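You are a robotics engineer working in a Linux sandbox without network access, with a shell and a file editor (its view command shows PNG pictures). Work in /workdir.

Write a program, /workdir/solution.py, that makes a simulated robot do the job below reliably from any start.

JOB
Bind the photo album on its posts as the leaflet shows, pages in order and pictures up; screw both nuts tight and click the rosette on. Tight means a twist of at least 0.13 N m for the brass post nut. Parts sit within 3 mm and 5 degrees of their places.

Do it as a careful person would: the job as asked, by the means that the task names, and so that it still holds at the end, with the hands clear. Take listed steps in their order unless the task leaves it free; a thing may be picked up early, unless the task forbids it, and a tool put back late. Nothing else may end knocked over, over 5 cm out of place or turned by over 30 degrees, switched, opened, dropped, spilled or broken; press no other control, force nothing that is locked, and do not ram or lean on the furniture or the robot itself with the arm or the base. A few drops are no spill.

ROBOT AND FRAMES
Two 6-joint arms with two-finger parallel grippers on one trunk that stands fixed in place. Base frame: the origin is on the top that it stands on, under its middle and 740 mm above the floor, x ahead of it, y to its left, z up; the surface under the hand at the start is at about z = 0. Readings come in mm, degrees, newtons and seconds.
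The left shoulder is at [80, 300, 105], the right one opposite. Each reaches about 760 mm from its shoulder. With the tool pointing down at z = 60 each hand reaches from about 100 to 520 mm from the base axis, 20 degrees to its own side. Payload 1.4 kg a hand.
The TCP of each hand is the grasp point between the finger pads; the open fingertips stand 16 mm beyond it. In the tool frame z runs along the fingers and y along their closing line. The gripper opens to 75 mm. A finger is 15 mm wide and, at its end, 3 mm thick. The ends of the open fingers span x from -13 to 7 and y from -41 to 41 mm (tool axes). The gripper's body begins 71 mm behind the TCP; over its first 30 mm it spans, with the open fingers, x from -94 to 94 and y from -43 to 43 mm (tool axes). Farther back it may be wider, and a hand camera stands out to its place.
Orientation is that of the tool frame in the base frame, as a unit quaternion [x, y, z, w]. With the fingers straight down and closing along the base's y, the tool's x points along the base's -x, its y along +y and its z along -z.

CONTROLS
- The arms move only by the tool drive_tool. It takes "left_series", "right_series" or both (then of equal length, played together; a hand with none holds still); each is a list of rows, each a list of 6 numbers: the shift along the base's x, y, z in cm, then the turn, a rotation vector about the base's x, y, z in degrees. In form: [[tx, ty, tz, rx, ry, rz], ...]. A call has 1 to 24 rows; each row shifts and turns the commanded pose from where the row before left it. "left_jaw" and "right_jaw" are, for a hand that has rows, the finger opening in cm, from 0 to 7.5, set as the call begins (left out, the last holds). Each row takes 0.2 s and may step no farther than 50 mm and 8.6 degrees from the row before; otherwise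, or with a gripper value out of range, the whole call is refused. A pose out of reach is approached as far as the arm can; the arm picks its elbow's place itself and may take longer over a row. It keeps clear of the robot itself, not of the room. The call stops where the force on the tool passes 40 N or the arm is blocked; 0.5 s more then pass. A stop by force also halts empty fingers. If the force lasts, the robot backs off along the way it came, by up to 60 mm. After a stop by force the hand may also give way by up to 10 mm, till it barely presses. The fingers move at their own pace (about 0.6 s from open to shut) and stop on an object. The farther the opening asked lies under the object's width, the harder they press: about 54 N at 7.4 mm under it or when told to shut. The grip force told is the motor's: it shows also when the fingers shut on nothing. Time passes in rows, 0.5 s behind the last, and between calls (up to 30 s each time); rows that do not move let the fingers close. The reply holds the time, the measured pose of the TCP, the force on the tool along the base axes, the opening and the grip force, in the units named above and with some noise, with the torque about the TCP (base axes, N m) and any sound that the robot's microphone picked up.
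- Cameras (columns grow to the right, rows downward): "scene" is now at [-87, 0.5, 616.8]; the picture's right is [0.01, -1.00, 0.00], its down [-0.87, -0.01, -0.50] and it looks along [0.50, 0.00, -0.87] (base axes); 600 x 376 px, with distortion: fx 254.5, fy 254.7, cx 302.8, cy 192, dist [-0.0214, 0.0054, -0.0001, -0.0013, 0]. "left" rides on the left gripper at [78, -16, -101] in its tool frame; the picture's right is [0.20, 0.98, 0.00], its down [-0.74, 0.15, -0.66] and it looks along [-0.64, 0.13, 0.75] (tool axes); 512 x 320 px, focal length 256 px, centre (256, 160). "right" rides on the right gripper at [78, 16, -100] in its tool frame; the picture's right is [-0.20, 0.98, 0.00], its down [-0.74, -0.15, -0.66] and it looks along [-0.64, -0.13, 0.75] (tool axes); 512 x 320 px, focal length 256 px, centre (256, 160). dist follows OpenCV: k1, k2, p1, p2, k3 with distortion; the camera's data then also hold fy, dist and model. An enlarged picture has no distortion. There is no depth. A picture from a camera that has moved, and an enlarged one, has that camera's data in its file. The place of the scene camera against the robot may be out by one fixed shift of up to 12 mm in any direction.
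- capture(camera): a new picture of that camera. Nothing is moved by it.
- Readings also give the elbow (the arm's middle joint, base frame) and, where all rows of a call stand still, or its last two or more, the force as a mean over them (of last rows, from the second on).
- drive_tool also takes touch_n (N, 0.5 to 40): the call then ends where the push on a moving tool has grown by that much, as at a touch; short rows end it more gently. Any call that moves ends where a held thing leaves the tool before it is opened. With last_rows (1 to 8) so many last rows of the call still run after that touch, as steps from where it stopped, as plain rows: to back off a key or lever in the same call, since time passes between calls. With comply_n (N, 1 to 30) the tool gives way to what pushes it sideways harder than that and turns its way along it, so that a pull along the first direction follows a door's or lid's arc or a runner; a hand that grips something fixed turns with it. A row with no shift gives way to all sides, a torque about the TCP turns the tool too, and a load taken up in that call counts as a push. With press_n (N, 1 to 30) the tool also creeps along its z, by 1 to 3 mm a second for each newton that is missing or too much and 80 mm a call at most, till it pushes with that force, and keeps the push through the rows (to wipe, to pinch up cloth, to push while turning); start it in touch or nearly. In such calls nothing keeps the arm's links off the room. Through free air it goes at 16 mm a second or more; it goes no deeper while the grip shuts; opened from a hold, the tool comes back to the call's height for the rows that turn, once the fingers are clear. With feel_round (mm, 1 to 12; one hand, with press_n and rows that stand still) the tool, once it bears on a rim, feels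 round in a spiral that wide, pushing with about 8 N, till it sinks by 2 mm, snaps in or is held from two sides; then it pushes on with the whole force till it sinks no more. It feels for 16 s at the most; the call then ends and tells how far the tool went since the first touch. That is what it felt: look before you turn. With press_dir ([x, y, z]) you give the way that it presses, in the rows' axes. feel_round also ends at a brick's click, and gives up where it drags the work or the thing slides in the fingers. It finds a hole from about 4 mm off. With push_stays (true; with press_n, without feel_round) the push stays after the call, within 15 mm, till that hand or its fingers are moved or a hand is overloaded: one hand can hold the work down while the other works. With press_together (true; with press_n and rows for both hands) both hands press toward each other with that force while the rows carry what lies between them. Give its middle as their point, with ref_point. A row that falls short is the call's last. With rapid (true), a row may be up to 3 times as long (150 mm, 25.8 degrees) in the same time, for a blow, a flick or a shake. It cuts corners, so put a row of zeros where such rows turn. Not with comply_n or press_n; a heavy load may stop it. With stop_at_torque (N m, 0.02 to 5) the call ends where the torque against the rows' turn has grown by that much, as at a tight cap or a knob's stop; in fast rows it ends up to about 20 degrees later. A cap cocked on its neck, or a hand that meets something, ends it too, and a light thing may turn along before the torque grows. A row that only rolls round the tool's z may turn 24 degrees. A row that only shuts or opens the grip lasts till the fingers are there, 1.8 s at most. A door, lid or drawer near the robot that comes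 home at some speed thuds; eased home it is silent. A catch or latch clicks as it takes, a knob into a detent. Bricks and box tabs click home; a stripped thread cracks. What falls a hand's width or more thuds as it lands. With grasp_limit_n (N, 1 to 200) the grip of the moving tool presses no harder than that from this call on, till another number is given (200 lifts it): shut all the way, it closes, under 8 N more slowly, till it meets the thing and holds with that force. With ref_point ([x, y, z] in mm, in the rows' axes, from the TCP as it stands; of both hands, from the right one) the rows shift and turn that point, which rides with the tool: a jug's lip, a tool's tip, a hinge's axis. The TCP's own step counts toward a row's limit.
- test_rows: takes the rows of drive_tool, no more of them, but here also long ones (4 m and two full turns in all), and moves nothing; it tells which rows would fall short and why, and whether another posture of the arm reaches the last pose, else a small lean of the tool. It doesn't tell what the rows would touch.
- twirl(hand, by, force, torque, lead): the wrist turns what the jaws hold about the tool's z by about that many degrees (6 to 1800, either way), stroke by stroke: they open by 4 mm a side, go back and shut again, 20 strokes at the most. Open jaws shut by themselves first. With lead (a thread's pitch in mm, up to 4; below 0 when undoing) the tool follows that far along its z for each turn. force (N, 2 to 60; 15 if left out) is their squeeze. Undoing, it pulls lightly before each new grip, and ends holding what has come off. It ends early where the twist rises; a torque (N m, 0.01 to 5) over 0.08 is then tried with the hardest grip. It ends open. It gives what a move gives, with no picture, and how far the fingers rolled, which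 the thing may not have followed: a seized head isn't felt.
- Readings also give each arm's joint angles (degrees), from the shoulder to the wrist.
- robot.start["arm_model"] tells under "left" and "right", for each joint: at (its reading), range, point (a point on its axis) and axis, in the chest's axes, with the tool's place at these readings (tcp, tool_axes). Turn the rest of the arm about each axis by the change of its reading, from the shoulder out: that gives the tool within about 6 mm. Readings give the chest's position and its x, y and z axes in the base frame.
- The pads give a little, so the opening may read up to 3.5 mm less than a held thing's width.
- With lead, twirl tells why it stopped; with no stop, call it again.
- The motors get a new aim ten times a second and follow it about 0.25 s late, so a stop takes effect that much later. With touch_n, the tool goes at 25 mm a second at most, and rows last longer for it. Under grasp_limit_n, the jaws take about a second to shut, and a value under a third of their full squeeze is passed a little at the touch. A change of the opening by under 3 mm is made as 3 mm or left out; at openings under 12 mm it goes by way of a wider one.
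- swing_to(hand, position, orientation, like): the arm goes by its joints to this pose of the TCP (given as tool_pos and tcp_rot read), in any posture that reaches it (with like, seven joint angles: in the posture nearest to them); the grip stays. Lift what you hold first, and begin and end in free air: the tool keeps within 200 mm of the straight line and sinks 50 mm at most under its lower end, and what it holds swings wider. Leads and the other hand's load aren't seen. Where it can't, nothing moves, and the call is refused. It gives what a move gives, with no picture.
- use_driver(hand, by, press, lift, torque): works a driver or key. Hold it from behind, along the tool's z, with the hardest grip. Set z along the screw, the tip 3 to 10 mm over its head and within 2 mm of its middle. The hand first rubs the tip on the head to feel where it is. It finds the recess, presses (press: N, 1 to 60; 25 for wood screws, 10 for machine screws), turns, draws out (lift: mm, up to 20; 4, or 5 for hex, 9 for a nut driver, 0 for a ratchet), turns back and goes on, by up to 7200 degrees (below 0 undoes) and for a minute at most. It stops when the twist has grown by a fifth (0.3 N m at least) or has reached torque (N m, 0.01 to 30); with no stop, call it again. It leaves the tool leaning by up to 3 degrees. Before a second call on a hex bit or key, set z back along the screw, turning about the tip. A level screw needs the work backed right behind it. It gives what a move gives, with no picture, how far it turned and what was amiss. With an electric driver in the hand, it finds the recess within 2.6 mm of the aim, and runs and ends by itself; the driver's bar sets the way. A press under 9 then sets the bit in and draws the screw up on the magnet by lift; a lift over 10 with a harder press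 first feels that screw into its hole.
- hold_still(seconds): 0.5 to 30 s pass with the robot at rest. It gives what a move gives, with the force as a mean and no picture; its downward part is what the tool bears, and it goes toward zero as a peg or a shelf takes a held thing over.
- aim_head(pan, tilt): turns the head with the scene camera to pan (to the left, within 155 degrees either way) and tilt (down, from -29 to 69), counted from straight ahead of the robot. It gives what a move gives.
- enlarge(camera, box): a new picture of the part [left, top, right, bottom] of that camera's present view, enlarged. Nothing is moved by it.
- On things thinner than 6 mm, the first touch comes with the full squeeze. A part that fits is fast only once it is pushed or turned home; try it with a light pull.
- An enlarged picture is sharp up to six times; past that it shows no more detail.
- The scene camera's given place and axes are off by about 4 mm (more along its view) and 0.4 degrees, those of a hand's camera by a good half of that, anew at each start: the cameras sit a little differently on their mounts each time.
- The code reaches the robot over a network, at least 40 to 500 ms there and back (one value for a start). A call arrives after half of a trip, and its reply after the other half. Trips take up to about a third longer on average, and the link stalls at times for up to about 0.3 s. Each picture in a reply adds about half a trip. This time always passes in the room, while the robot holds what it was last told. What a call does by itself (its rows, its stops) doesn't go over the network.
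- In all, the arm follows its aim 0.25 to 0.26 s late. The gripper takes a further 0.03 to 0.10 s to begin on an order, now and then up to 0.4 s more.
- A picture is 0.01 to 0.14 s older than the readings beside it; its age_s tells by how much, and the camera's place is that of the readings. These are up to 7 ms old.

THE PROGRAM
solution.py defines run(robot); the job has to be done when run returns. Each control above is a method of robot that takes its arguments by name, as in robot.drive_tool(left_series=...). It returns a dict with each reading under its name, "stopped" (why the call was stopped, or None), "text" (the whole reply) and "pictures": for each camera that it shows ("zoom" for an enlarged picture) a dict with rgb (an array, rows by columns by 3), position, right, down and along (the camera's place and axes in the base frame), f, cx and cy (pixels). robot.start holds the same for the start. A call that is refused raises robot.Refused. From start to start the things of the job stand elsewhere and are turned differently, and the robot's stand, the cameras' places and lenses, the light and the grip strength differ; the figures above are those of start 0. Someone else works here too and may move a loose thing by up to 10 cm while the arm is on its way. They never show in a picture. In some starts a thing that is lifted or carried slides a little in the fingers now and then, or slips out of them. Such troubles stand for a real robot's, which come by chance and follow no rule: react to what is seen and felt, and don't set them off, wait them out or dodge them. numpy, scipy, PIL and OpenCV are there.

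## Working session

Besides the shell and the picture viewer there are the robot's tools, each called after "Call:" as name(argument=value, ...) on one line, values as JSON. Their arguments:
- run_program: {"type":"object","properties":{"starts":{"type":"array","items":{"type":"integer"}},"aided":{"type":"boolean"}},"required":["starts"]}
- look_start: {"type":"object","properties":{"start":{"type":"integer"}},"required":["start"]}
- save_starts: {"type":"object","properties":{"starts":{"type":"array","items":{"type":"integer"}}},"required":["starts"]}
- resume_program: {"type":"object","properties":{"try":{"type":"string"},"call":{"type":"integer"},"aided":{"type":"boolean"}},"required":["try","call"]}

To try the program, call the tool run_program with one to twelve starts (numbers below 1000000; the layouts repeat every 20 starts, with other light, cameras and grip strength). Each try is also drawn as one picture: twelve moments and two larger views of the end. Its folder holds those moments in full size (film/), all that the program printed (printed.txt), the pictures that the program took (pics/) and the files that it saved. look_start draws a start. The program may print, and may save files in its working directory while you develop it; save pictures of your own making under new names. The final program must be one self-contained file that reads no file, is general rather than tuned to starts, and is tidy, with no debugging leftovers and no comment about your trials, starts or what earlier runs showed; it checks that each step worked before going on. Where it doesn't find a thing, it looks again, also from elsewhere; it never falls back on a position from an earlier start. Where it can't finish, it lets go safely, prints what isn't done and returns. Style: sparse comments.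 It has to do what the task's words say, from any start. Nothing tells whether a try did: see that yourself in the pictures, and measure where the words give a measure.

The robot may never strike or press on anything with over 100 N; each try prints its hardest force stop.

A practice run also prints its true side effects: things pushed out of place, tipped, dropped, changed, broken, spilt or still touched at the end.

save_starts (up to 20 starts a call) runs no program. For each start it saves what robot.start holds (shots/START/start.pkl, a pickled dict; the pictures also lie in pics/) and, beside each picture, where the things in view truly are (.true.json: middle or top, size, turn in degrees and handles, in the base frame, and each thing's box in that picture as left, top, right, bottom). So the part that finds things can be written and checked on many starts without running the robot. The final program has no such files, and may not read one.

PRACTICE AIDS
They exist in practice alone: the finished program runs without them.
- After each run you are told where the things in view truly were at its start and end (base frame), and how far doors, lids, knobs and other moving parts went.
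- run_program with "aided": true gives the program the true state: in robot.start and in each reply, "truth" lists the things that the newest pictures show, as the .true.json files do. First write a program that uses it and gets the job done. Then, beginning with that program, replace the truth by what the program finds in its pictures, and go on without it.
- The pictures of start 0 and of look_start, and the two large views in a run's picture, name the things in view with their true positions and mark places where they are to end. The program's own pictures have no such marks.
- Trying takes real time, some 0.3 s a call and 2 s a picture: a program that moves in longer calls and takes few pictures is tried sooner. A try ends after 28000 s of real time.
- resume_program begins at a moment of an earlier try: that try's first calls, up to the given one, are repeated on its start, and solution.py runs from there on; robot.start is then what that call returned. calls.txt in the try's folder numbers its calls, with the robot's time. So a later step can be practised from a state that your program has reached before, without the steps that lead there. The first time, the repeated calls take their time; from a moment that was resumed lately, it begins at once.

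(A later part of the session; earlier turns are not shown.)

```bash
        self.doubt = self.doubt - gain @ J @ self.doubt

    def learn_camera(self, T, cov):
        DBG.log('cam', self.side, 'miss', between(self.warp(self.q) @ self.reading, T @ inv(self.seat())) * [1, 1, 1, 57.3, 57.3, 57.3], 'sd', np.sqrt(np.diag(cov))[:3])  #dbg
        self.learn(lambda e: between(self.warp(self.q, e) @ self.reading @ self.seat(e), T), cov + spread(0.8, 0.2))
        self.fix = T @ inv(self.warp(self.q) @ self.reading @ self.seat())
        self.views += 1

    def learn_fingers(self, views):
        """Finds the open fingertips, which stay put while the background changes, and so the camera's seat."""
        f, centre, _ = self.lens
        light = cv2.resize(np.mean([v.rgb.mean(2) for v in views], 0), None, fx=4, fy=4, interpolation=cv2.INTER_CUBIC)

        def expected(errors):
            q = carry(inv(self.seat(errors)), APEX)
            return q[:, :2] / q[:, 2:] * f + centre

        tips = []
        for u, v in (expected(np.zeros(27)) * 4).astype(int):
            patch = light[v - 64:v + 80, u - 64:u + 64]
            dark, bright = np.percentile(patch[-30:], 8), np.median(patch[:30])
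            count, labels = cv2.connectedComponents((patch < 0.55 * dark + 0.45 * bright).astype(np.uint8))
            rows, columns = np.nonzero(labels == 1 + np.bincount(labels[-1], minlength=count + 1)[1:].argmax())
            if bright < 1.3 * dark or len(rows) < 500 or rows.min() < 4:
                return False
            tips.append([(u - 63.5 + columns[rows < rows.min() + 10].mean()) / 4, (v - 64 + rows.min()) / 4])
        miss = np.array(tips) - expected(np.zeros(27))
        DBG.log('fingers', self.side, miss.ravel())  #dbg
        if np.abs(miss[0] - miss[1]).max() > 7:
            return False
        self.learn(lambda e: (tips - expected(e)).ravel(), np.eye(4) * 0.5 ** 2)
        return True

    def solve(self, T, seed=None):
        """Joint readings that put the tool truly at T, or None."""
        q = self.facing(T[:3, 3]) if seed is None else seed.copy()
        for _ in range(2):
            goal = inv(self.warp(q)) @ T
            for _ in range(30):
                at, pivots, axes = self.chain(q)
                miss = between(at, goal) * [1, 1, 1, 200, 200, 200]
                if np.abs(miss).max() < 0.01:
                    break
                J = np.vstack([np.cross(axes, at[:3, 3] - pivots).T, 200 * axes.T])
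                d = np.linalg.solve(J.T @ J + 20 * np.eye(6), J.T @ miss)
                q = np.clip(q + d * min(1, 0.5 / np.abs(d).max()), self.limits[:, 0] - 0.3, self.limits[:, 1] + 0.3)
            else:
                return None
        return q

    def facing(self, point):
        q = np.radians([0, 15, 100, 60, 90, 0])
        d = point - self.pivots[0]
        q[0] = np.arctan2(d[1], d[0]) * self.axes[0, 2]
        return q

    def room(self, q):
        """Degrees left to the nearest joint limit or to a stretched elbow."""
        if q is None:
            return -90.0
        return np.degrees(min((q - self.limits[:, 0]).min(), (self.limits[:, 1] - q).min(), (q[2] - 0.3) / 2))

    def rows(self, poses):
        steps = [between(a, b) for a, b in zip([self.reading] + poses[:-1], poses)]
        return [[float(v) for v in np.r_[d[:3] / 10, np.degrees(d[3:])]] for d in steps]

    def drive(self, rows, jaw=None, **options):
        if jaw is not None:
            options[self.side + '_jaw'] = float(np.clip(jaw, 0, 75)) / 10
        for i in range(0, len(rows), 24):
            reply = self.take(self.robot.drive_tool(**{self.side + '_series': rows[i:i + 24]}, **options))
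            DBG.reply(self, reply)  #dbg
            if reply['stopped']:
                break
        return reply

    def jaw(self, opening, **options):
        return self.drive([[0.0] * 6] * 2, opening, **options)

    def slide(self, d, pace=15.0, jaw=None, **options):
        """Moves the command by a shift and turn (base axes), in a straight line."""
        back = self.warp(self.q)[:3, :3].T
        d = np.r_[back @ d[:3] / 10, np.degrees(back @ d[3:])]
        n = int(max(1, np.ceil(np.linalg.norm(d[:3]) * 10 / pace), np.ceil(np.linalg.norm(d[3:]) / 6)))
        return self.drive([[float(v) for v in d / n]] * n, jaw, **options)

    def move(self, T, pace=15.0, jaw=None, within=None, **options):
        """Takes the tool straight to a true pose; with `within`, corrects till it rests that near."""
        for _ in range(1 if within is None else 4):
            goal = inv(self.fix) @ T
            q = self.solve(goal, self.q)
            if q is None:
                raise Trouble('a pose is out of reach')
            d = between(self.reading, inv(self.warp(q)) @ goal)
            n = int(max(1, np.ceil(np.linalg.norm(d[:3]) / pace), np.ceil(np.degrees(np.linalg.norm(d[3:])) / 6)))
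            reply = self.drive(self.rows([nudge(self.reading, d * (i + 1) / n) for i in range(n)]), jaw, **options)
            mm, degrees = apart(self.T, T)
            if reply['stopped'] or within is None or (mm < within and degrees < within):
                break
        return reply

    def path(self, q):
        qs = [self.q + (q - self.q) * t for t in np.linspace(0, 1, 200)]
        poses = [self.chain(k)[0] for k in qs]
        cost = np.cumsum([0] + [max(mm / 38, degrees / 7) for mm, degrees in map(apart, poses[:-1], poses[1:])])
        n = int(np.ceil(cost[-1])) + 1
        marks = np.r_[0.5, np.ones(n - 2), 0.5].cumsum() / (n - 1) if n > 2 else np.arange(1, n + 1) / n
        return [self.chain(self.q + (q - self.q) * t)[0] for t in np.interp(marks * cost[-1], cost, np.linspace(0, 1, 200))]

    def sweep(self, q, jaw=None):
        """Takes the joints evenly to these readings."""
        self.fix = np.eye(4)
        for _ in range(3):
            reply = self.drive(self.rows(self.path(q)), jaw)
            if reply['stopped']:
                raise Trouble(f'the {self.side} arm was stopped on its way: {reply["stopped"]}')
            if apart(self.reading, self.chain(q)[0])[0] < 15 and np.abs(self.q - q).max() < 0.1:
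                return
        raise Trouble(f'the {self.side} arm does not get where it should')

    def travel(self, T, jaw=None):
        q = self.solve(T)
        if self.room(q) < 0:
            raise Trouble('a pose is out of reach')
        if self.outward() > 40 and self.outward(q) < 30:
            self.park(20)
        self.sweep(q, jaw)

    def outward(self, q=None):
        return np.degrees((self.q if q is None else q)[0]) * self.axes[0, 2] * self.sign

    def park(self, degrees=20):
        """Folds the arm over its foot, turned outward."""
        q = TUCKED.copy()
        q[0] = np.radians(degrees) * self.axes[0, 2] * self.sign
        if np.abs(self.q - q).max() < 0.05:
            return
        if np.abs(self.q - q)[1:3].max() > 0.3 and degrees > self.outward() + 25:
            self.sweep(np.r_[self.q[0] + (q[0] - self.q[0]) * 0.2, q[1:]])
        self.sweep(q)

    def look(self, points=None, most=4.0):
        """A view from this hand's camera, enlarged on the points if there are any."""
        if points is None:
            picture = self.robot.capture(camera=self.side)['pictures'][self.side]
        else:
            box = frame(self.T @ self.seat(), *self.lens, points, most)
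            picture = self.robot.enlarge(camera=self.side, box=box)['pictures']['zoom']
        self.reading = picture_pose(picture) @ inv(self.mount)
        view = View(picture, Thing('camera', self.T @ self.seat()), self.cast)
        self.mask(view, 2 if points is None else 4)
        return view

    def mask(self, view, margin=4):
        T = self.T
        for piece in gripper(self.gap):
            view.hide(carry(T, piece), margin)
        if self.load is not None and np.linalg.norm(view.camera.p - T[:3, 3]) < 150:
            view.blocked = carry(T, self.load)
E
cat > src/dev.py <<'E'


import os, pickle, time, traceback
np.set_printoptions(suppress=True, precision=2, linewidth=200)


class Dbg:
    draw = None
    n = 0
    t = 0.0

    def log(self, *a):
        print(f'[{self.n} {self.t:.0f}s]', *[round(x, 2) if isinstance(x, float) else x for x in a])

    def reply(self, arm, r):
        extra = {k: v for k, v in r.items() if k not in ('text', 'pictures', 'time_s', 'stopped') and not k.startswith(('left_', 'right_', 'chest', 'head')) and 'allow' not in k}
        if r['stopped'] or extra:
            self.log('   reply', arm.side, r['stopped'], extra)

    def fit(self, fit, views, things):
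        if self.draw is None:
            return
        for v in views:
            sc = 2
            im = np.clip(v.rgb[..., ::-1] * (0.75 + 0.45 * v.clear[..., None]), 0, 255).astype('u1')
            im = cv2.resize(im, None, fx=sc, fy=sc, interpolation=cv2.INTER_CUBIC)
            for t in things:
                for role, pts in t.shapes:
                    o = v.outline(carry(t.T, pts), 3)
                    if o is not None:
                        for u in v.project(o[0])[0]:
                            if abs(u).max() < 3000: cv2.circle(im, tuple(((u + .5) * sc - .5).round().astype(int)), 0, (0, 255, 255), -1)
            for e in fit.edges:
                if e.view is v and len(e.uv):
                    r = e.misfit()[0]
                    for u, x in zip(e.uv, r):
                        if abs(x) > 1: cv2.circle(im, tuple(((u + .5) * sc - .5).round().astype(int)), 1, (0, 0, 255), -1)
            cv2.imwrite(f'{self.draw}/{getattr(v, "n", 0):04d}.png', im)


DBG = Dbg()
_init = View.__init__
def _i(self, *a):
    _init(self, *a); self.n = DBG.n
View.__init__ = _i


class Recorder:
    def __init__(self, robot, old=None, upto=0):
        self.robot, self.Refused = robot, robot.Refused
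        self.old, self.upto = old, upto
        self.start = old[0] if old else robot.start
        self.calls = [self.start]

    def __getattr__(self, name):
        def call(**kw):
            DBG.n += 1
            if DBG.n <= self.upto:
                was, _, r = self.old[DBG.n]
                if was != name: raise SystemExit(f'replay out of step at {DBG.n}: {was} vs {name}')
                if r.get('pictures'):
                    r = dict(r, pictures={c: dict(p, rgb=cv2.imdecode(p['rgb'], 1)) for c, p in r['pictures'].items()})
            else:
                try:
                    r = getattr(self.robot, name)(**kw)
                except self.Refused as e:
                    r = {'refused': str(e)}
            DBG.t = r.get('time_s', DBG.t)
            s = dict(r)
            if r.get('pictures'):
                s['pictures'] = {c: dict(p, rgb=cv2.imencode('.png', p['rgb'])[1]) for c, p in r['pictures'].items()} if DBG.draw is None else None
            self.calls.append((name, kw, s))
            if 'refused' in r:
                DBG.log('REFUSED', name, r['refused']); raise self.Refused(r['refused'])
            return r
        return call


_run = run
def run(robot):
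    import io, sys
    old = pickle.load(open(RESUME[0], 'rb')) if RESUME else None
    rec = Recorder(robot, old, RESUME[1] if RESUME else 0)
    out, buf = sys.stdout, io.StringIO()
    sys.stdout = buf
    t = time.time()
    try:
        _run(rec)
    except BaseException:
        traceback.print_exc(file=buf)
    finally:
        sys.stdout = out
        pickle.dump(rec.calls, open('rec.pkl', 'wb'))
        open('log.txt', 'w').write(buf.getvalue())
        print(buf.getvalue()[-350:], f'real {time.time() - t:.0f}s')
E
cat > build.py <<'E'
import sys,glob,re
final='final' in sys.argv
src=''.join(open(f).read() for f in sorted(glob.glob('/workdir/src/[0-9]_*.py')))
if final:
    src=''.join(l for l in src.splitlines(True) if '#dbg' not in l)
else:
    res=[a for a in sys.argv[1:] if ':' in a]
    for a in sys.argv[1:]:
        if a.endswith('.py'): src+='\n\n'+open(a).read()
    src+='\nRESUME = %r\n'%((f"/workdir/runs/{res[0].split(':')[0]}/rec.pkl",int(res[0].split(':')[1])) if res else None,)
    src+=open('/workdir/src/dev.py').read()
open('/workdir/solution.py','w').write(src)
compile(src,'solution.py','exec')
E
cat > replay.py <<'E'
import sys,pickle,os,shutil
run=sys.argv[1];d=f'/workdir/runs/{run}'
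src=open(d+'/solution.py' if 'old' in sys.argv else '/workdir/solution.py').read()
G={'__name__':'sol'};exec(compile(src,'solution.py','exec'),G)
old=pickle.load(open(d+'/rec.pkl','rb'))
nums=[int(a) for a in sys.argv[2:] if a.isdigit()]
shutil.rmtree('/tmp/ov',ignore_errors=True);os.makedirs('/tmp/ov')
G['DBG'].draw='/tmp/ov'
class R:
    class Refused(Exception):pass
    def __getattr__(s,n): raise SystemExit('end of record')
G['_run'](G['Recorder'](R(),old,min([len(old)-1]+nums)))
E
cat > src/4_job.py <<'E'


LYING = spread((8, 8, 0.05), (0.02, 0.02, 6))


def around(thing, margin):
    points = thing.points()
    return block(*zip(points.min(0) - margin, points.max(0) + margin))


class Job:
    def __init__(self, robot):
        self.robot, self.head = robot, Head(robot)
        self.arms = [Arm(robot, 'left'), Arm(robot, 'right')]
        self.loose, self.stack, self.back, self.posts = [], [], None, None

    def other(self, arm):
        return self.arms[1 - self.arms.index(arm)]

    def landmarks(self):
        return self.loose + [self.stack[-1] if self.stack else self.back, self.posts]

    def confirm(self, thing, views):
        """Fits a rough find in an enlarged scene picture and tells whether it is what it seemed."""
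        view = next((v for v in views if v.sees(around(thing, 6)).all()), None)
        if view is None:
            view = self.head.look(around(thing, 12))
            views.append(view)
        fit = Fit([view], [thing], {thing: spread((8, 8, 8), (0.5, 0.5, 6))}, (6, 3, 1.5, 1))
        DBG.log('confirm', thing.kind, thing.p, heading(thing.T), fit.count(), fit.edges[0].holes)  #dbg
        return fit.holds(share=0.55) and (thing.kind == 'back' or max(fit.edges[0].holes, default=0) > 0.4)

    def survey(self):
        """Finds the album and the flat parts, and corrects the scene camera by their known sizes."""
        for arm in self.arms:
            arm.park(80)
        for pan in (12, 35, -15):
            self.head.aim(pan, 55)
            xs, ys = (150, 560), (-330 + 8 * (pan - 12), 600 + 8 * (pan - 12))
            wide = self.head.look(block(xs, ys, (MAT,)))
            self.head.cast[:] = colour_cast(wide, xs, ys)
            views, self.loose = [], []
            self.back = next((t for t in spot_flat(wide, 'back', xs, ys, MAT, 4) if self.has_posts(t, views)), None)
            if self.back is None:
                continue
            xs, ys = self.back.p[0] + np.array([-220, 200]), self.back.p[1] + np.array([-300, 300])
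            wide = self.head.look(block(xs, ys, (MAT,)))
            for kind in sorted(set(LEAFLET)):
                for thing in spot_flat(wide, kind, xs, ys, RAILS, LEAFLET.count(kind) + 3):
                    wanted = sum(t.kind == kind for t in self.loose) < LEAFLET.count(kind)
                    if wanted and np.linalg.norm(thing.p - self.back.p) > 40 and self.confirm(thing, views):
                        self.loose.append(thing)
            if len(self.loose) >= 6:
                break
        else:
            raise Trouble('the album and its parts were not found')
        things = self.loose + [self.back]
        for thing in things:
            eye, z = self.head.camera.p, MAT if thing is self.back else RAILS
            thing.T = shift(*(eye + (thing.p - eye) * (z - eye[2]) / (thing.p[2] - eye[2]))) @ spin(z=heading(thing.T))
        was = self.head.camera.T  #dbg
        Fit(views, things, {self.head.camera: spread((0.1, 0.1, 10), (0.5, 0.5, 0.01)), **{t: LYING for t in things}}, (3, 2, 1, 1))
        self.posts = Thing('posts', self.back.T.copy())
        Fit(views, [self.posts], {self.posts: spread((2, 2, 0.01), (0.01, 0.01, 1))}, (2, 1, 1))
        DBG.log('head', between(was, self.head.camera.T) * [1, 1, 1, 57.3, 57.3, 57.3], 'cast', self.head.cast)  #dbg
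        for t in things + [self.posts]: DBG.log(t.kind, t.p, heading(t.T))  #dbg

    def has_posts(self, back, views):
        if not self.confirm(back, views):
            return False
        view = self.head.look(around(Thing('posts', back.T), 25))
        for T in (back.T, back.T @ spin(z=180)):
            posts = Thing('posts', T.copy())
            fit = Fit([view], [posts], {posts: spread((3, 3, 1), (0.1, 0.1, 1))}, (4, 2, 1))
            DBG.log('posts', posts.p, fit.count())  #dbg
            if fit.holds(hits=14, share=0.5):
                back.T = T
                views.append(view)
                return True
        return False

    def locate(self, arm, view, without=None):
        """Finds the true pose of a hand's camera from the things in its view, and lets the arm learn from it."""
        things = [t for t in self.landmarks() if t is not without]
        camera, guess = view.camera, view.camera.T
        for search in ([9] if arm.views == 0 else [0, 4]):
            camera.T = guess
            if search:
                swing_camera(view, things, search)
            rough = search or arm.views < 4
            fit = Fit([view], things, {camera: spread(10, 3) if rough else spread(2, 0.5)}, (10, 6, 3, 1.5, 1) if rough else (4, 2, 1, 1))
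            DBG.log('locate', arm.side, search, fit.count())  #dbg
            if fit.holds(hits=100, share=0.45):
                arm.learn_camera(camera.T, fit.covariance(camera))
                return True
        camera.T = guess
        return False

    def calibrate(self, arm):
        self.other(arm).park()
        views = []
        for x, y, yaw, tilt in ((0, 150, 90, -10), (-20, 90, 50, 0), (-60, 200, 10, -20), (10, 130, 105, 5), (-90, 100, 60, -30), (40, 160, 90, -25)):
            y = arm.sign * np.clip(arm.sign * self.back.p[1] + y, 10, 400)
            T = shift(self.back.p[0] + x, y, 135) @ pointing(-arm.sign * yaw, tilt)
            for _ in range(4):
                if arm.room(arm.solve(T)) > 3:
                    arm.travel(T, 75)
                    view = arm.look()
                    if not views:
                        arm.cast[:] = colour_cast(view, self.back.p[0] + np.array([-150, 180]), self.back.p[1] + np.array([-270, 270]))
                    self.locate(arm, view)
                    views.append(view)
                    break
                T = shift(-25, 0, -5) @ T
        if arm.views < 2:
            raise Trouble(f'the {arm.side} hand camera does not recognise the board')
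        arm.learn_fingers(views)
        DBG.log('errors', arm.side, np.degrees(arm.errors[:6]), arm.errors[12:15], arm.errors[18:21], arm.errors[24:], 'cast', arm.cast)  #dbg
E
cat > src/9_run.py <<'E'


def run(robot):
    job = Job(robot)
    job.survey()
    for arm in job.arms:
        job.calibrate(arm)
E
python3 build.py
```

```text
(no output)
```

Call:
run_program(starts=[0])

```text
start 0: the program ran to its end; ended at 71 s after 44 calls; force stops 0; side effects: none; picture: runs/008_start0/film.png
truly, at the start (base frame, mm): blue album page middle [341.0, 282.0, 23.0], turned -90.0 degrees; brown spacer strip middle [255.0, -108.0, 21.0], turned -90.0 degrees; yellow album page middle [515.0, -108.0, 23.0], turned -90.0 degrees; brown spacer strip middle [305.0, -108.0, 21.0], turned -90.0 degrees; pink album page middle [515.0, 282.0, 23.0], turned -90.0 degrees; brown spacer strip middle [355.0, -108.0, 21.0], turned -90.0 degrees; green album page middle [254.0, 282.0, 23.0], turned -90.0 degrees; brown spacer strip middle [455.0, 87.0, 21.0], turned -90.0 degrees; orange album page middle [428.0, -108.0, 23.0], turned -90.0 degrees; brown spacer strip middle [505.0, 87.0, 21.0], turned -90.0 degrees; teal front cover middle [428.0, 282.0, 24.0], turned -90.0 degrees; brass post nut middle [187.0, 244.0, 10.0], turned -90.0 degrees; brass post nut middle [143.0, 143.0, 7.0], turned 139.0 degrees; red rosette stud middle [239.0, 66.0, 15.0], turned -153.0 degrees; letter e block middle [418.0, -282.0, 21.0], turned -93.0 degrees; heart block middle [344.0, -282.0, 21.0], turned -89.0 degrees
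truly, at the end (base frame, mm): blue album page middle [341.0, 282.0, 23.0], turned -90.0 degrees; brown spacer strip middle [255.0, -108.0, 21.0], turned -90.0 degrees; yellow album page middle [515.0, -108.0, 23.0], turned -90.0 degrees; brown spacer strip middle [305.0, -108.0, 21.0], turned -90.0 degrees; pink album page middle [515.0, 282.0, 23.0], turned -90.0 degrees; brown spacer strip middle [355.0, -108.0, 21.0], turned -90.0 degrees; green album page middle [254.0, 282.0, 23.0], turned -90.0 degrees; brown spacer strip middle [455.0, 87.0, 21.0], turned -90.0 degrees; orange album page middle [428.0, -108.0, 23.0], turned -90.0 degrees; brown spacer strip middle [505.0, 87.0, 21.0], turned -90.0 degrees; teal front cover middle [428.0, 282.0, 24.0], turned -90.0 degrees; brass post nut middle [187.0, 244.0, 10.0], turned -90.0 degrees; brass post nut middle [143.0, 143.0, 7.0], turned 139.0 degrees; red rosette stud middle [239.0, 66.0, 15.0], turned -153.0 degrees; red ribbon spool middle [254.0, 439.0, 32.0], turned 0.0 degrees; pink ribbon spool middle [254.0, 495.0, 32.0], turned 0.0 degrees
 0.02  0.2 ] sd [0.37 0.42 0.67]
[44 71s] locate right 0 (466, 0.6802919708029197)
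[44 71s] cam right miss [ 0.02 -0.17 -0.85 -0.09  0.02 -0.09] sd [0.5  0.33 0.35]
[44 71s] fingers right [-1.19  1.09 -3.95  1.31]
[44 71s] errors right [ 0.26  0.19 -0.26 -0.66  1.05  1.96] [1.57 3.11 0.01] [ 1.14  2.24 -1.65] [ 3.46 -0.46 -0.37] cast [-0.01  0.01]
 real 50s
```

```bash
cd /workdir && ls && wc -l src/* && cat src/1_geom.py
```

```text
build.py
exp_base.py
kin.py
mont.py
pics
replay.py
runs
shots
solution.py
src
start0
vis0.py
   99 src/1_geom.py
  342 src/2_vision.py
  239 src/3_arm.py
  118 src/4_job.py
    7 src/9_run.py
   95 src/dev.py
  900 total
"""Binds the photo album: threads pages, spacers and cover on the posts, screws both nuts down, clicks the rosette on.

Lengths are in mm, poses are 4 x 4 matrices in the base frame. A flat part's origin is the middle of its
underside, with x toward its holes; a round part's origin is the middle of its underside, with z as its axis.
"""
import cv2
import numpy as np
from scipy.spatial.transform import Rotation

LEAFLET = ['blue', 'spacer', 'yellow', 'spacer', 'pink', 'spacer', 'green', 'spacer', 'orange', 'spacer', 'cover']
TABLE, MAT, RAILS = 0.0, 9.0, 19.0
POSTS = np.array([[20.0, -50.0], [20.0, 50.0]])
POST_TOP = 57.0
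STUD = np.array([-7.0, 0.0])
FINGERTIP = 16.0
UP = np.array([0.0, 0.0, 1.0])


class Trouble(Exception):
    pass


def unit(v):
    return v / (np.linalg.norm(v, axis=-1, keepdims=True) + 1e-12)


def turn(vector):
    return cv2.Rodrigues(np.asarray(vector, float))[0]


def turn_of(R):
    return Rotation.from_matrix(R[:3, :3]).as_rotvec()


def pose(p=(0, 0, 0), R=np.eye(3)):
    T = np.eye(4)
    T[:3, :3], T[:3, 3] = R, p
    return T


def spin(x=0.0, y=0.0, z=0.0):
    return pose(R=turn(np.radians([x, y, z])))


def shift(x=0.0, y=0.0, z=0.0):
    return pose((x, y, z))


def inv(T):
    return pose(-T[:3, :3].T @ T[:3, 3], T[:3, :3].T)


def carry(T, points):
    return np.asarray(points, float) @ T[:3, :3].T + T[:3, 3]


def nudge(T, d):
    """Shifts a pose by d[:3] and turns it about its own origin by d[3:], both in base axes."""
    return pose(T[:3, 3] + d[:3], turn(d[3:]) @ T[:3, :3])


def between(A, B):
    return np.r_[B[:3, 3] - A[:3, 3], turn_of(B[:3, :3] @ A[:3, :3].T)]


def apart(A, B):
    d = between(A, B)
    return np.linalg.norm(d[:3]), np.degrees(np.linalg.norm(d[3:]))


def heading(T):
    return np.degrees(np.arctan2(T[1, 0], T[0, 0]))


def lean(T):
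    return np.degrees(np.arccos(np.clip(T[2, 2], -1, 1)))


def level(T):
    return shift(*T[:3, 3]) @ spin(z=heading(T))


def pointing(yaw, tilt=0.0):
    """Tool orientation: fingers down, turned by yaw, then tilted about the closing line (below 0 lowers the camera)."""
    return spin(z=yaw) @ spin(y=180) @ spin(y=tilt)


def spread(mm, degrees):
    """Covariance of a pose from its standard deviations."""
    return np.diag(np.r_[np.ones(3) * mm, np.radians(np.ones(3) * degrees)] ** 2)


def block(xs, ys, zs):
    return np.array([[x, y, z] for x in xs for y in ys for z in zs], float)


def lathe(profile, at=(0, 0), n=32):
    a = np.arange(n) * 2 * np.pi / n
    return np.vstack([np.c_[at[0] + r * np.cos(a), at[1] + r * np.sin(a), np.full(n, z)] for r, z in profile])
```

```bash
cd /workdir && cat src/2_vision.py
```

```text
# Colours as (log red/green, log blue/green), relative to the grey mat.
HUES = dict(blue=(-0.36, 0.37), yellow=(0.19, -0.78), pink=(0.6, 0.25), green=(-0.48, -0.43), orange=(0.54, -0.6),
            cover=(-0.5, 0.03), back=(-0.5, 0.03), spacer=(0.27, -0.39), posts=(0.26, -0.8), nut=(0.28, -0.95),
            rosette=(1.05, 0.05))
PAGES = ('blue', 'yellow', 'pink', 'green', 'orange')
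PHOTO = ((-24, 10), (-67, 67))
LABELS = [((-17, 1), (22, 66)), ((-17, 1), (-66, -22))]


def half_width(kind):
    return 8.0 if kind == 'spacer' else 28.0


def thickness(kind):
    return dict(spacer=4.0, cover=4.0, back=4.0, nut=14.0, rosette=12.0).get(kind, 3.0)


def holes(kind):
    return POSTS - [20.0 * (kind == 'spacer'), 0]


def shapes(kind):
    """Convex pieces whose outlines show in a picture: the 'body', an 'inlay' of other colour, or a 'hole'."""
    if kind == 'posts':
        tip = [(2.4, POST_TOP - 10), (2.4, POST_TOP - 1.5), (1.4, POST_TOP)]
        return [('tip', lathe(tip, at, 16)) for at in POSTS]
    if kind == 'nut':
        return [('body', lathe([(6.5, 0), (10.4, 3.5), (10.4, 13), (9.6, 14)]))]
    if kind == 'rosette':
        return [('body', lathe([(13.6, 0), (13.6, 9), (11, 12)]))]
    w, t = half_width(kind), thickness(kind)
    out = [('body', block((-w, w), (-75, 75), (0, t)))]
    if kind != 'back':
        out += [('hole', lathe([(3.1, t)], at, 24)) for at in holes(kind)]
    if kind in PAGES:
        out.append(('inlay', block(*PHOTO, (t, t + 4))))
    if kind == 'cover':
        out += [('inlay', block(*label, (t,))) for label in LABELS]
    return out


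def chroma(rgb):
    log = np.log(np.maximum(rgb, 0) + 6)
    return np.stack([log[..., 0] - log[..., 1], log[..., 2] - log[..., 1]], -1)


def likeness(colours, hue):
    """0 to 1: how well chroma values fit a hue, with more room in saturation than in tint."""
    size = np.linalg.norm(hue)
    along = colours @ hue / size ** 2
    across = colours @ np.array([-hue[1], hue[0]]) / size / (0.05 + 0.2 * size)
    return np.clip((along - 0.35) / 0.35, 0, 1) * np.clip((2.1 - along) / 0.5, 0, 1) * np.exp(-0.5 * across ** 2)


class Thing:
    def __init__(self, kind, T):
        self.kind, self.T = kind, T
        self.shapes = shapes(kind) if kind in HUES else []

    @property
    def p(self):
        return self.T[:3, 3]

    def points(self):
        return carry(self.T, np.vstack([points for _, points in self.shapes]))


class View:
    """A picture. Its camera is a Thing that several views may share."""

    def __init__(self, picture, camera, cast):
        self.rgb = picture['rgb'].astype(np.float32)
        self.f, self.centre = picture['f'], np.array([picture['cx'], picture['cy']], float)
        self.camera, self.cast = camera, cast
        self.size = np.array(self.rgb.shape[1::-1])
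        self.clear = np.ones(self.rgb.shape[:2], np.float32)

    def project(self, points):
        q = (points - self.camera.p) @ self.camera.T[:3, :3]
        return q[..., :2] / np.maximum(q[..., 2:], 1) * self.f + self.centre - 0.5, q[..., 2]

    def on_plane(self, uv, z):
        ray = self.camera.T[:3, :3] @ np.r_[(np.asarray(uv) + 0.5 - self.centre) / self.f, 1]
        return self.camera.p + ray * (z - self.camera.p[2]) / min(ray[2], -1e-3)

    def sample(self, image, uv):
        grid = uv.reshape(len(uv), -1, 2).astype(np.float32)
        return cv2.remap(image, grid, None, cv2.INTER_LINEAR).reshape(uv.shape[:-1] + image.shape[2:])

    def sees(self, points):
        uv, depth = self.project(np.atleast_2d(points))
        return (self.sample(self.clear, uv) > 0.99) & (depth > 15)

    def hide(self, points, margin=3):
        uv, depth = self.project(points)
        if depth.max() > 10:
            hull = cv2.convexHull(np.clip(uv, -8000, 8000).round().astype(np.int32))
            cv2.fillConvexPoly(self.clear, hull, 0)
            cv2.polylines(self.clear, [hull], True, 0, 2 * margin)

    def colours(self, rgb):
        return chroma(rgb) - self.cast

    def plan(self, xs, ys, z):
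        """The picture laid flat on a level plane (rows along x, columns along y), and where it is valid."""
        uv, depth = self.project(np.stack([*np.meshgrid(xs, ys, indexing='ij'), np.full((len(xs), len(ys)), z)], -1))
        return self.sample(self.rgb, uv), self.sample(self.clear, uv) * (depth > 15)

    def outline(self, points, step):
        """Points along the outline of a convex piece, their outward normals in the picture, and their segments."""
        uv, depth = self.project(points)
        if depth.min() < 5 or (uv.max(0) < 0).any() or (uv.min(0) > self.size).any():
            return None
        a = cv2.convexHull(uv.astype(np.float32), returnPoints=False)[:, 0]
        b = np.roll(a, -1)
        length = np.linalg.norm(uv[b] - uv[a], axis=1) + 1e-9
        ends = np.cumsum(length)
        step = np.clip(ends[-1] / 20, 1.0, step)
        s = np.arange(step / 2, ends[-1], max(step, ends[-1] / 600))
        k = np.searchsorted(ends, s)
        t = 1 - (ends[k] - s) / length[k]
        if len(points) <= 8:
            straight = np.minimum(t, 1 - t) * length[k] > 2
            k, t = k[straight], t[straight]
        a, b = a[k], b[k]
        t = t * depth[a] / (t * depth[a] + (1 - t) * depth[b])
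        normal = unit(uv[b] - uv[a]) @ np.array([[0, -1], [1, 0]])
        normal *= np.sign(((uv[a] - uv.mean(0)) * normal).sum(1))[:, None]
        return points[a] + (points[b] - points[a]) * t[:, None], normal, a, b


class Edges:
    """Where the outlines of one thing are found in one view."""

    def __init__(self, view, thing, reach):
        self.view, self.thing = view, thing
        hue, rows, self.tried, self.holes = np.array(HUES[thing.kind]), [np.zeros((0, 8))], 0, []
        for role, local in thing.shapes:
            points = carry(thing.T, local)
            found = view.outline(points, 4.0)
            if found is None or (role in ('hole', 'inlay') and (view.camera.p - thing.p) @ thing.T[:3, 2] < 0):
                continue
            X, normal, a, b = found
            low = np.maximum(local[a, 2], local[b, 2]) < local[:, 2].min() + 0.01
            low &= np.ptp(local[:, 2]) > 0
            keep = view.sees(X) & ~(low & (role == 'tip')) if len(X) else np.zeros(0, bool)
            if keep.sum() < 4:
                continue
            X, normal, low = X[keep], normal[keep] * (1 if role in ('body', 'tip') else -1), low[keep]
            uv, depth = view.project(X)
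            span = min(reach, 3.0) if role == 'hole' else reach
            offset, good = self.search(uv, normal, np.clip(span * view.f / np.median(depth), 2, 40), hue, role)
            weight = np.where(low, 0.3, 1.0) * dict(tip=2.0, hole=1.5).get(role, 1.0)
            rows.append(np.c_[carry(inv(thing.T), X), uv + normal * offset[:, None], normal, weight][good])
            self.tried += len(X)
            if role == 'hole':
                self.holes.append(good.mean())
        rows = np.vstack(rows)
        self.local, self.uv, self.normal, self.weight = rows[:, :3], rows[:, 3:5], rows[:, 5:7], rows[:, 7]

    def search(self, uv, normal, span, hue, role):
        view = self.view
        s = np.arange(-np.ceil(span) - 3, np.ceil(span) + 3.1, 0.5)
        tangent = normal[:, ::-1] * [1, -1]
        grid = (uv[:, None, None] + normal[:, None, None] * s[:, None, None]
                + tangent[:, None, None] * np.array([-1.0, 0, 1])[:, None])
        rgb, clear = view.sample(view.rgb, grid).mean(2), view.sample(view.clear, grid).min(2) > 0.99
        like = likeness(view.colours(rgb), hue)
        if role == 'hole':
            light = np.log(rgb.sum(2) + 18)
            like = like * np.exp(-0.5 * ((light - np.median(light[:, :4])) / 0.14) ** 2)
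        inner, outer = (rgb[:, 1:-11] + rgb[:, 3:-9]) / 2, (rgb[:, 9:-3] + rgb[:, 11:-1]) / 2
        step = (like[:, 1:-11] + like[:, 3:-9] - like[:, 9:-3] - like[:, 11:-1]) / 2 * (clear[:, 1:-11] & clear[:, 11:-1])
        change, s = rgb[:, 5:-7] - rgb[:, 7:-5], s[6:-6]
        slope = np.maximum((change * unit(inner - outer)).sum(2), 0)
        best = (np.maximum(step, 0) ** 2 * np.sqrt(slope) * np.exp(-0.5 * (s / span) ** 2)).argmax(1)
        each = np.arange(len(uv))
        slope = np.maximum((change * unit(inner - outer)[each, best][:, None]).sum(2), 0) ** 2
        offset = s[best]
        for _ in range(2):
            w = slope * np.exp(-0.5 * (s - offset[:, None]) ** 2 / 1.2 ** 2) + 1e-12
            offset = (w * s).sum(1) / w.sum(1)
        return offset, (step[each, best] > 0.35) & (np.abs(offset - s[best]) < 2)

    def misfit(self):
        """Distances in pixels, their slopes against a shift of the points, the points, and pixels per mm."""
        view = self.view
        X = carry(self.thing.T, self.local)
        uv, depth = view.project(X)
        flat = (uv + 0.5 - view.centre) / view.f
        slope = np.c_[self.normal, -(self.normal * flat).sum(1)] @ view.camera.T[:3, :3].T * (view.f / depth)[:, None]
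        return ((uv - self.uv) * self.normal).sum(1), slope, X, view.f / depth

    def hits(self):
        r, _, _, scale = self.misfit()
        return int((np.abs(r) < np.maximum(1.0, 0.6 * scale)).sum())


class Fit:
    """Moves the free things (cameras or parts, each with a prior covariance) till the outlines match the views."""

    def __init__(self, views, things, free, reaches=(4, 2, 1, 1)):
        self.slot = {thing: slice(6 * i, 6 * i + 6) for i, thing in enumerate(free)}
        first = {thing: thing.T.copy() for thing in free}
        for reach in reaches:
            self.edges = [Edges(view, thing, reach) for view in views for thing in things]
            for _ in range(4):
                H, g = np.zeros((6 * len(free),) * 2), np.zeros(6 * len(free))
                for thing, k in self.slot.items():
                    H[k, k] = np.linalg.inv(free[thing])
                    g[k] = H[k, k] @ between(first[thing], thing.T)
                for edges in self.edges:
                    if len(edges.uv) < 4:
                        continue
                    r, slope, X, scale = edges.misfit()
                    J = np.zeros((len(r), len(g)))
                    for thing, sign in ((edges.thing, 1), (edges.view.camera, -1)):
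                        if thing in self.slot:
                            J[:, self.slot[thing]] = sign * np.c_[slope, np.cross(X - thing.p, slope)]
                    soft = np.maximum(0.5, 0.25 * reach * scale)
                    w = edges.weight / (1 + (r / soft) ** 2) / (1 + soft ** 2) * 0.8
                    H += J.T @ (J * w[:, None])
                    g += J.T @ (w * r)
                d = -np.linalg.solve(H, g) if free else g
                for thing, k in self.slot.items():
                    thing.T = nudge(thing.T, d[k])
        self.cov = np.linalg.inv(H) if free else H
        DBG.fit(self, views, things)  #dbg

    def covariance(self, thing):
        return self.cov[self.slot[thing], self.slot[thing]]

    def count(self, thing=None, view=None):
        """How many outline points were found where they belong, and which share that is of those in sight."""
        chosen = [e for e in self.edges if thing in (None, e.thing) and view in (None, e.view)]
        hits = sum(e.hits() for e in chosen)
        return hits, hits / max(1, sum(e.tried for e in chosen))

    def holds(self, thing=None, view=None, hits=30, share=0.5):
        n, part = self.count(thing, view)
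        return n >= hits and part >= share


def stencil(kind, yaw, mm):
    """Weights that add up a flat part's colour where it belongs and take it off around it and on its inlays."""
    k = np.arange(-86, 86.1, mm)
    x, y = np.moveaxis(np.stack(np.meshgrid(k, k, indexing='ij'), -1) @ spin(z=yaw)[:2, :2], -1, 0)
    w = half_width(kind)
    body = (np.abs(x) < w) & (np.abs(y) < 75)
    rim = (np.abs(x) < w + 9) & (np.abs(y) < 84) & ~((np.abs(x) < w + 3) & (np.abs(y) < 78))
    inlay = np.zeros_like(body)
    for xs, ys in [PHOTO] if kind in PAGES else LABELS if kind == 'cover' else []:
        inlay |= (x > xs[0]) & (x < xs[1]) & (y > ys[0]) & (y < ys[1])
    body &= ~inlay
    return (body / body.sum() - rim / rim.sum() - 0.7 * inlay / max(1, inlay.sum())).astype(np.float32)


def spot_flat(view, kind, xs, ys, z, most, mm=2.0):
    """Rough poses of flat parts of one kind within a region, best first."""
    xs, ys = np.arange(xs[0] - 90, xs[1] + 90, mm), np.arange(ys[0] - 90, ys[1] + 90, mm)
    rgb, clear = view.plan(xs, ys, z + thickness(kind))
    like = (likeness(view.colours(rgb), np.array(HUES[kind])) * clear).astype(np.float32)
    yaws = np.arange(-84, 96, 6) if kind in ('spacer', 'back') else np.arange(-174, 186, 6)
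    best, which = np.full(like.shape, -1.0, np.float32), np.zeros(like.shape)
    for yaw in yaws:
        score = cv2.filter2D(like, -1, stencil(kind, yaw, mm), borderType=cv2.BORDER_CONSTANT)
        which[score > best] = yaw
        best = np.maximum(best, score)
    edge = int(88 / mm)
    best[:edge], best[-edge:], best[:, :edge], best[:, -edge:] = -1, -1, -1, -1
    X, Y = np.meshgrid(xs, ys, indexing='ij')
    found = []
    while len(found) < most and best.max() > 0.2:
        i = np.unravel_index(best.argmax(), best.shape)
        T = shift(X[i], Y[i], z) @ spin(z=which[i])
        found.append(Thing(kind, T))
        local = np.abs(np.stack([X - X[i], Y - Y[i]], -1) @ T[:2, :2])
        best[(local[..., 0] < 1.6 * half_width(kind)) & (local[..., 1] < 100)] = -1
    return found


def swing_camera(view, things, degrees):
    """Coarse search for the turn of a camera that lays the things' colours on their models."""
    colours = view.colours(cv2.GaussianBlur(view.rgb, (0, 0), 1))
    a = np.radians(np.arange(-degrees, degrees + 0.1, 0.7))
    turns = view.camera.T[:3, :3] @ Rotation.from_rotvec(block(a, a, a[::3])).as_matrix()
    score = np.zeros(len(turns))
    for thing in things:
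        if thing.kind in LEAFLET + ['back']:
            like = (likeness(colours, np.array(HUES[thing.kind])) * view.clear).astype(np.float32)
            like, w, ys = cv2.GaussianBlur(like, (0, 0), 1.5), half_width(thing.kind), np.linspace(-70, 70, 8)
            for xs, along, weight in (((3 - w, w - 4), ys, 1), ((-w - 7, w + 7), ys, -0.8), ((0,), (-71, 71), 2), ((0,), (-83, 83), -2)):
                q = np.einsum('nj,kji->kni', carry(thing.T, block(xs, along, (3,))) - view.camera.p, turns)
                score += weight * view.sample(like, q[..., :2] / np.maximum(q[..., 2:], 1) * view.f + view.centre).sum(1)
    view.camera.T = pose(view.camera.p, turns[score.argmax()])


def picture_pose(picture):
    axes = np.array([picture['right'], picture['down'], picture['along']]).T
    return pose(picture['position'], Rotation.from_matrix(axes).as_matrix())


def frame(T, f, centre, size, points, most=6.0):
    """The box to enlarge so that it holds the points."""
    q = carry(inv(T), points)
    uv = q[:, :2] / np.maximum(q[:, 2:], 10) * f + centre
    low, high = np.clip(uv.min(0), 0, size), np.clip(uv.max(0), 0, size)
    half = size / 2 * np.clip(((high - low) / size).max(), 1 / most, 0.9)
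    middle = np.clip((low + high) / 2, half, size - half)
    return [int(round(v)) for v in (*(middle - half), *(middle + half))]


class Head:
    """The scene camera. Once aimed it stays put, so one corrected pose serves for all its pictures."""

    def __init__(self, robot):
        self.robot, self.cast = robot, np.zeros(2)

    def aim(self, pan, tilt):
        self.robot.aim_head(pan=pan, tilt=tilt)
        self.robot.hold_still(seconds=0.5)
        picture = self.robot.capture(camera='scene')['pictures']['scene']
        self.camera = Thing('camera', picture_pose(picture))
        self.lens = picture['f'], np.array([picture['cx'], picture['cy']]), np.array(picture['rgb'].shape[1::-1])

    def look(self, points):
        box = frame(self.camera.T, *self.lens, points)
        return View(self.robot.enlarge(camera='scene', box=box)['pictures']['zoom'], self.camera, self.cast)


def colour_cast(view, xs, ys):
    """Chroma of the grey mat, taken as the commonest nearly neutral colour in a region."""
    rgb, clear = view.plan(np.arange(*xs, 4.0), np.arange(*ys, 4.0), MAT)
    rgb = rgb[(clear > 0.99) & (rgb.mean(-1) > 60) & (rgb.max(-1) < 245)]
    colours, cast = chroma(rgb), np.zeros(2)
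    for width in (0.15, 0.1, 0.06):
        near = np.linalg.norm(colours - cast, axis=1) < width
        if near.sum() > 50:
            cast = np.median(colours[near], axis=0)
    return cast
```

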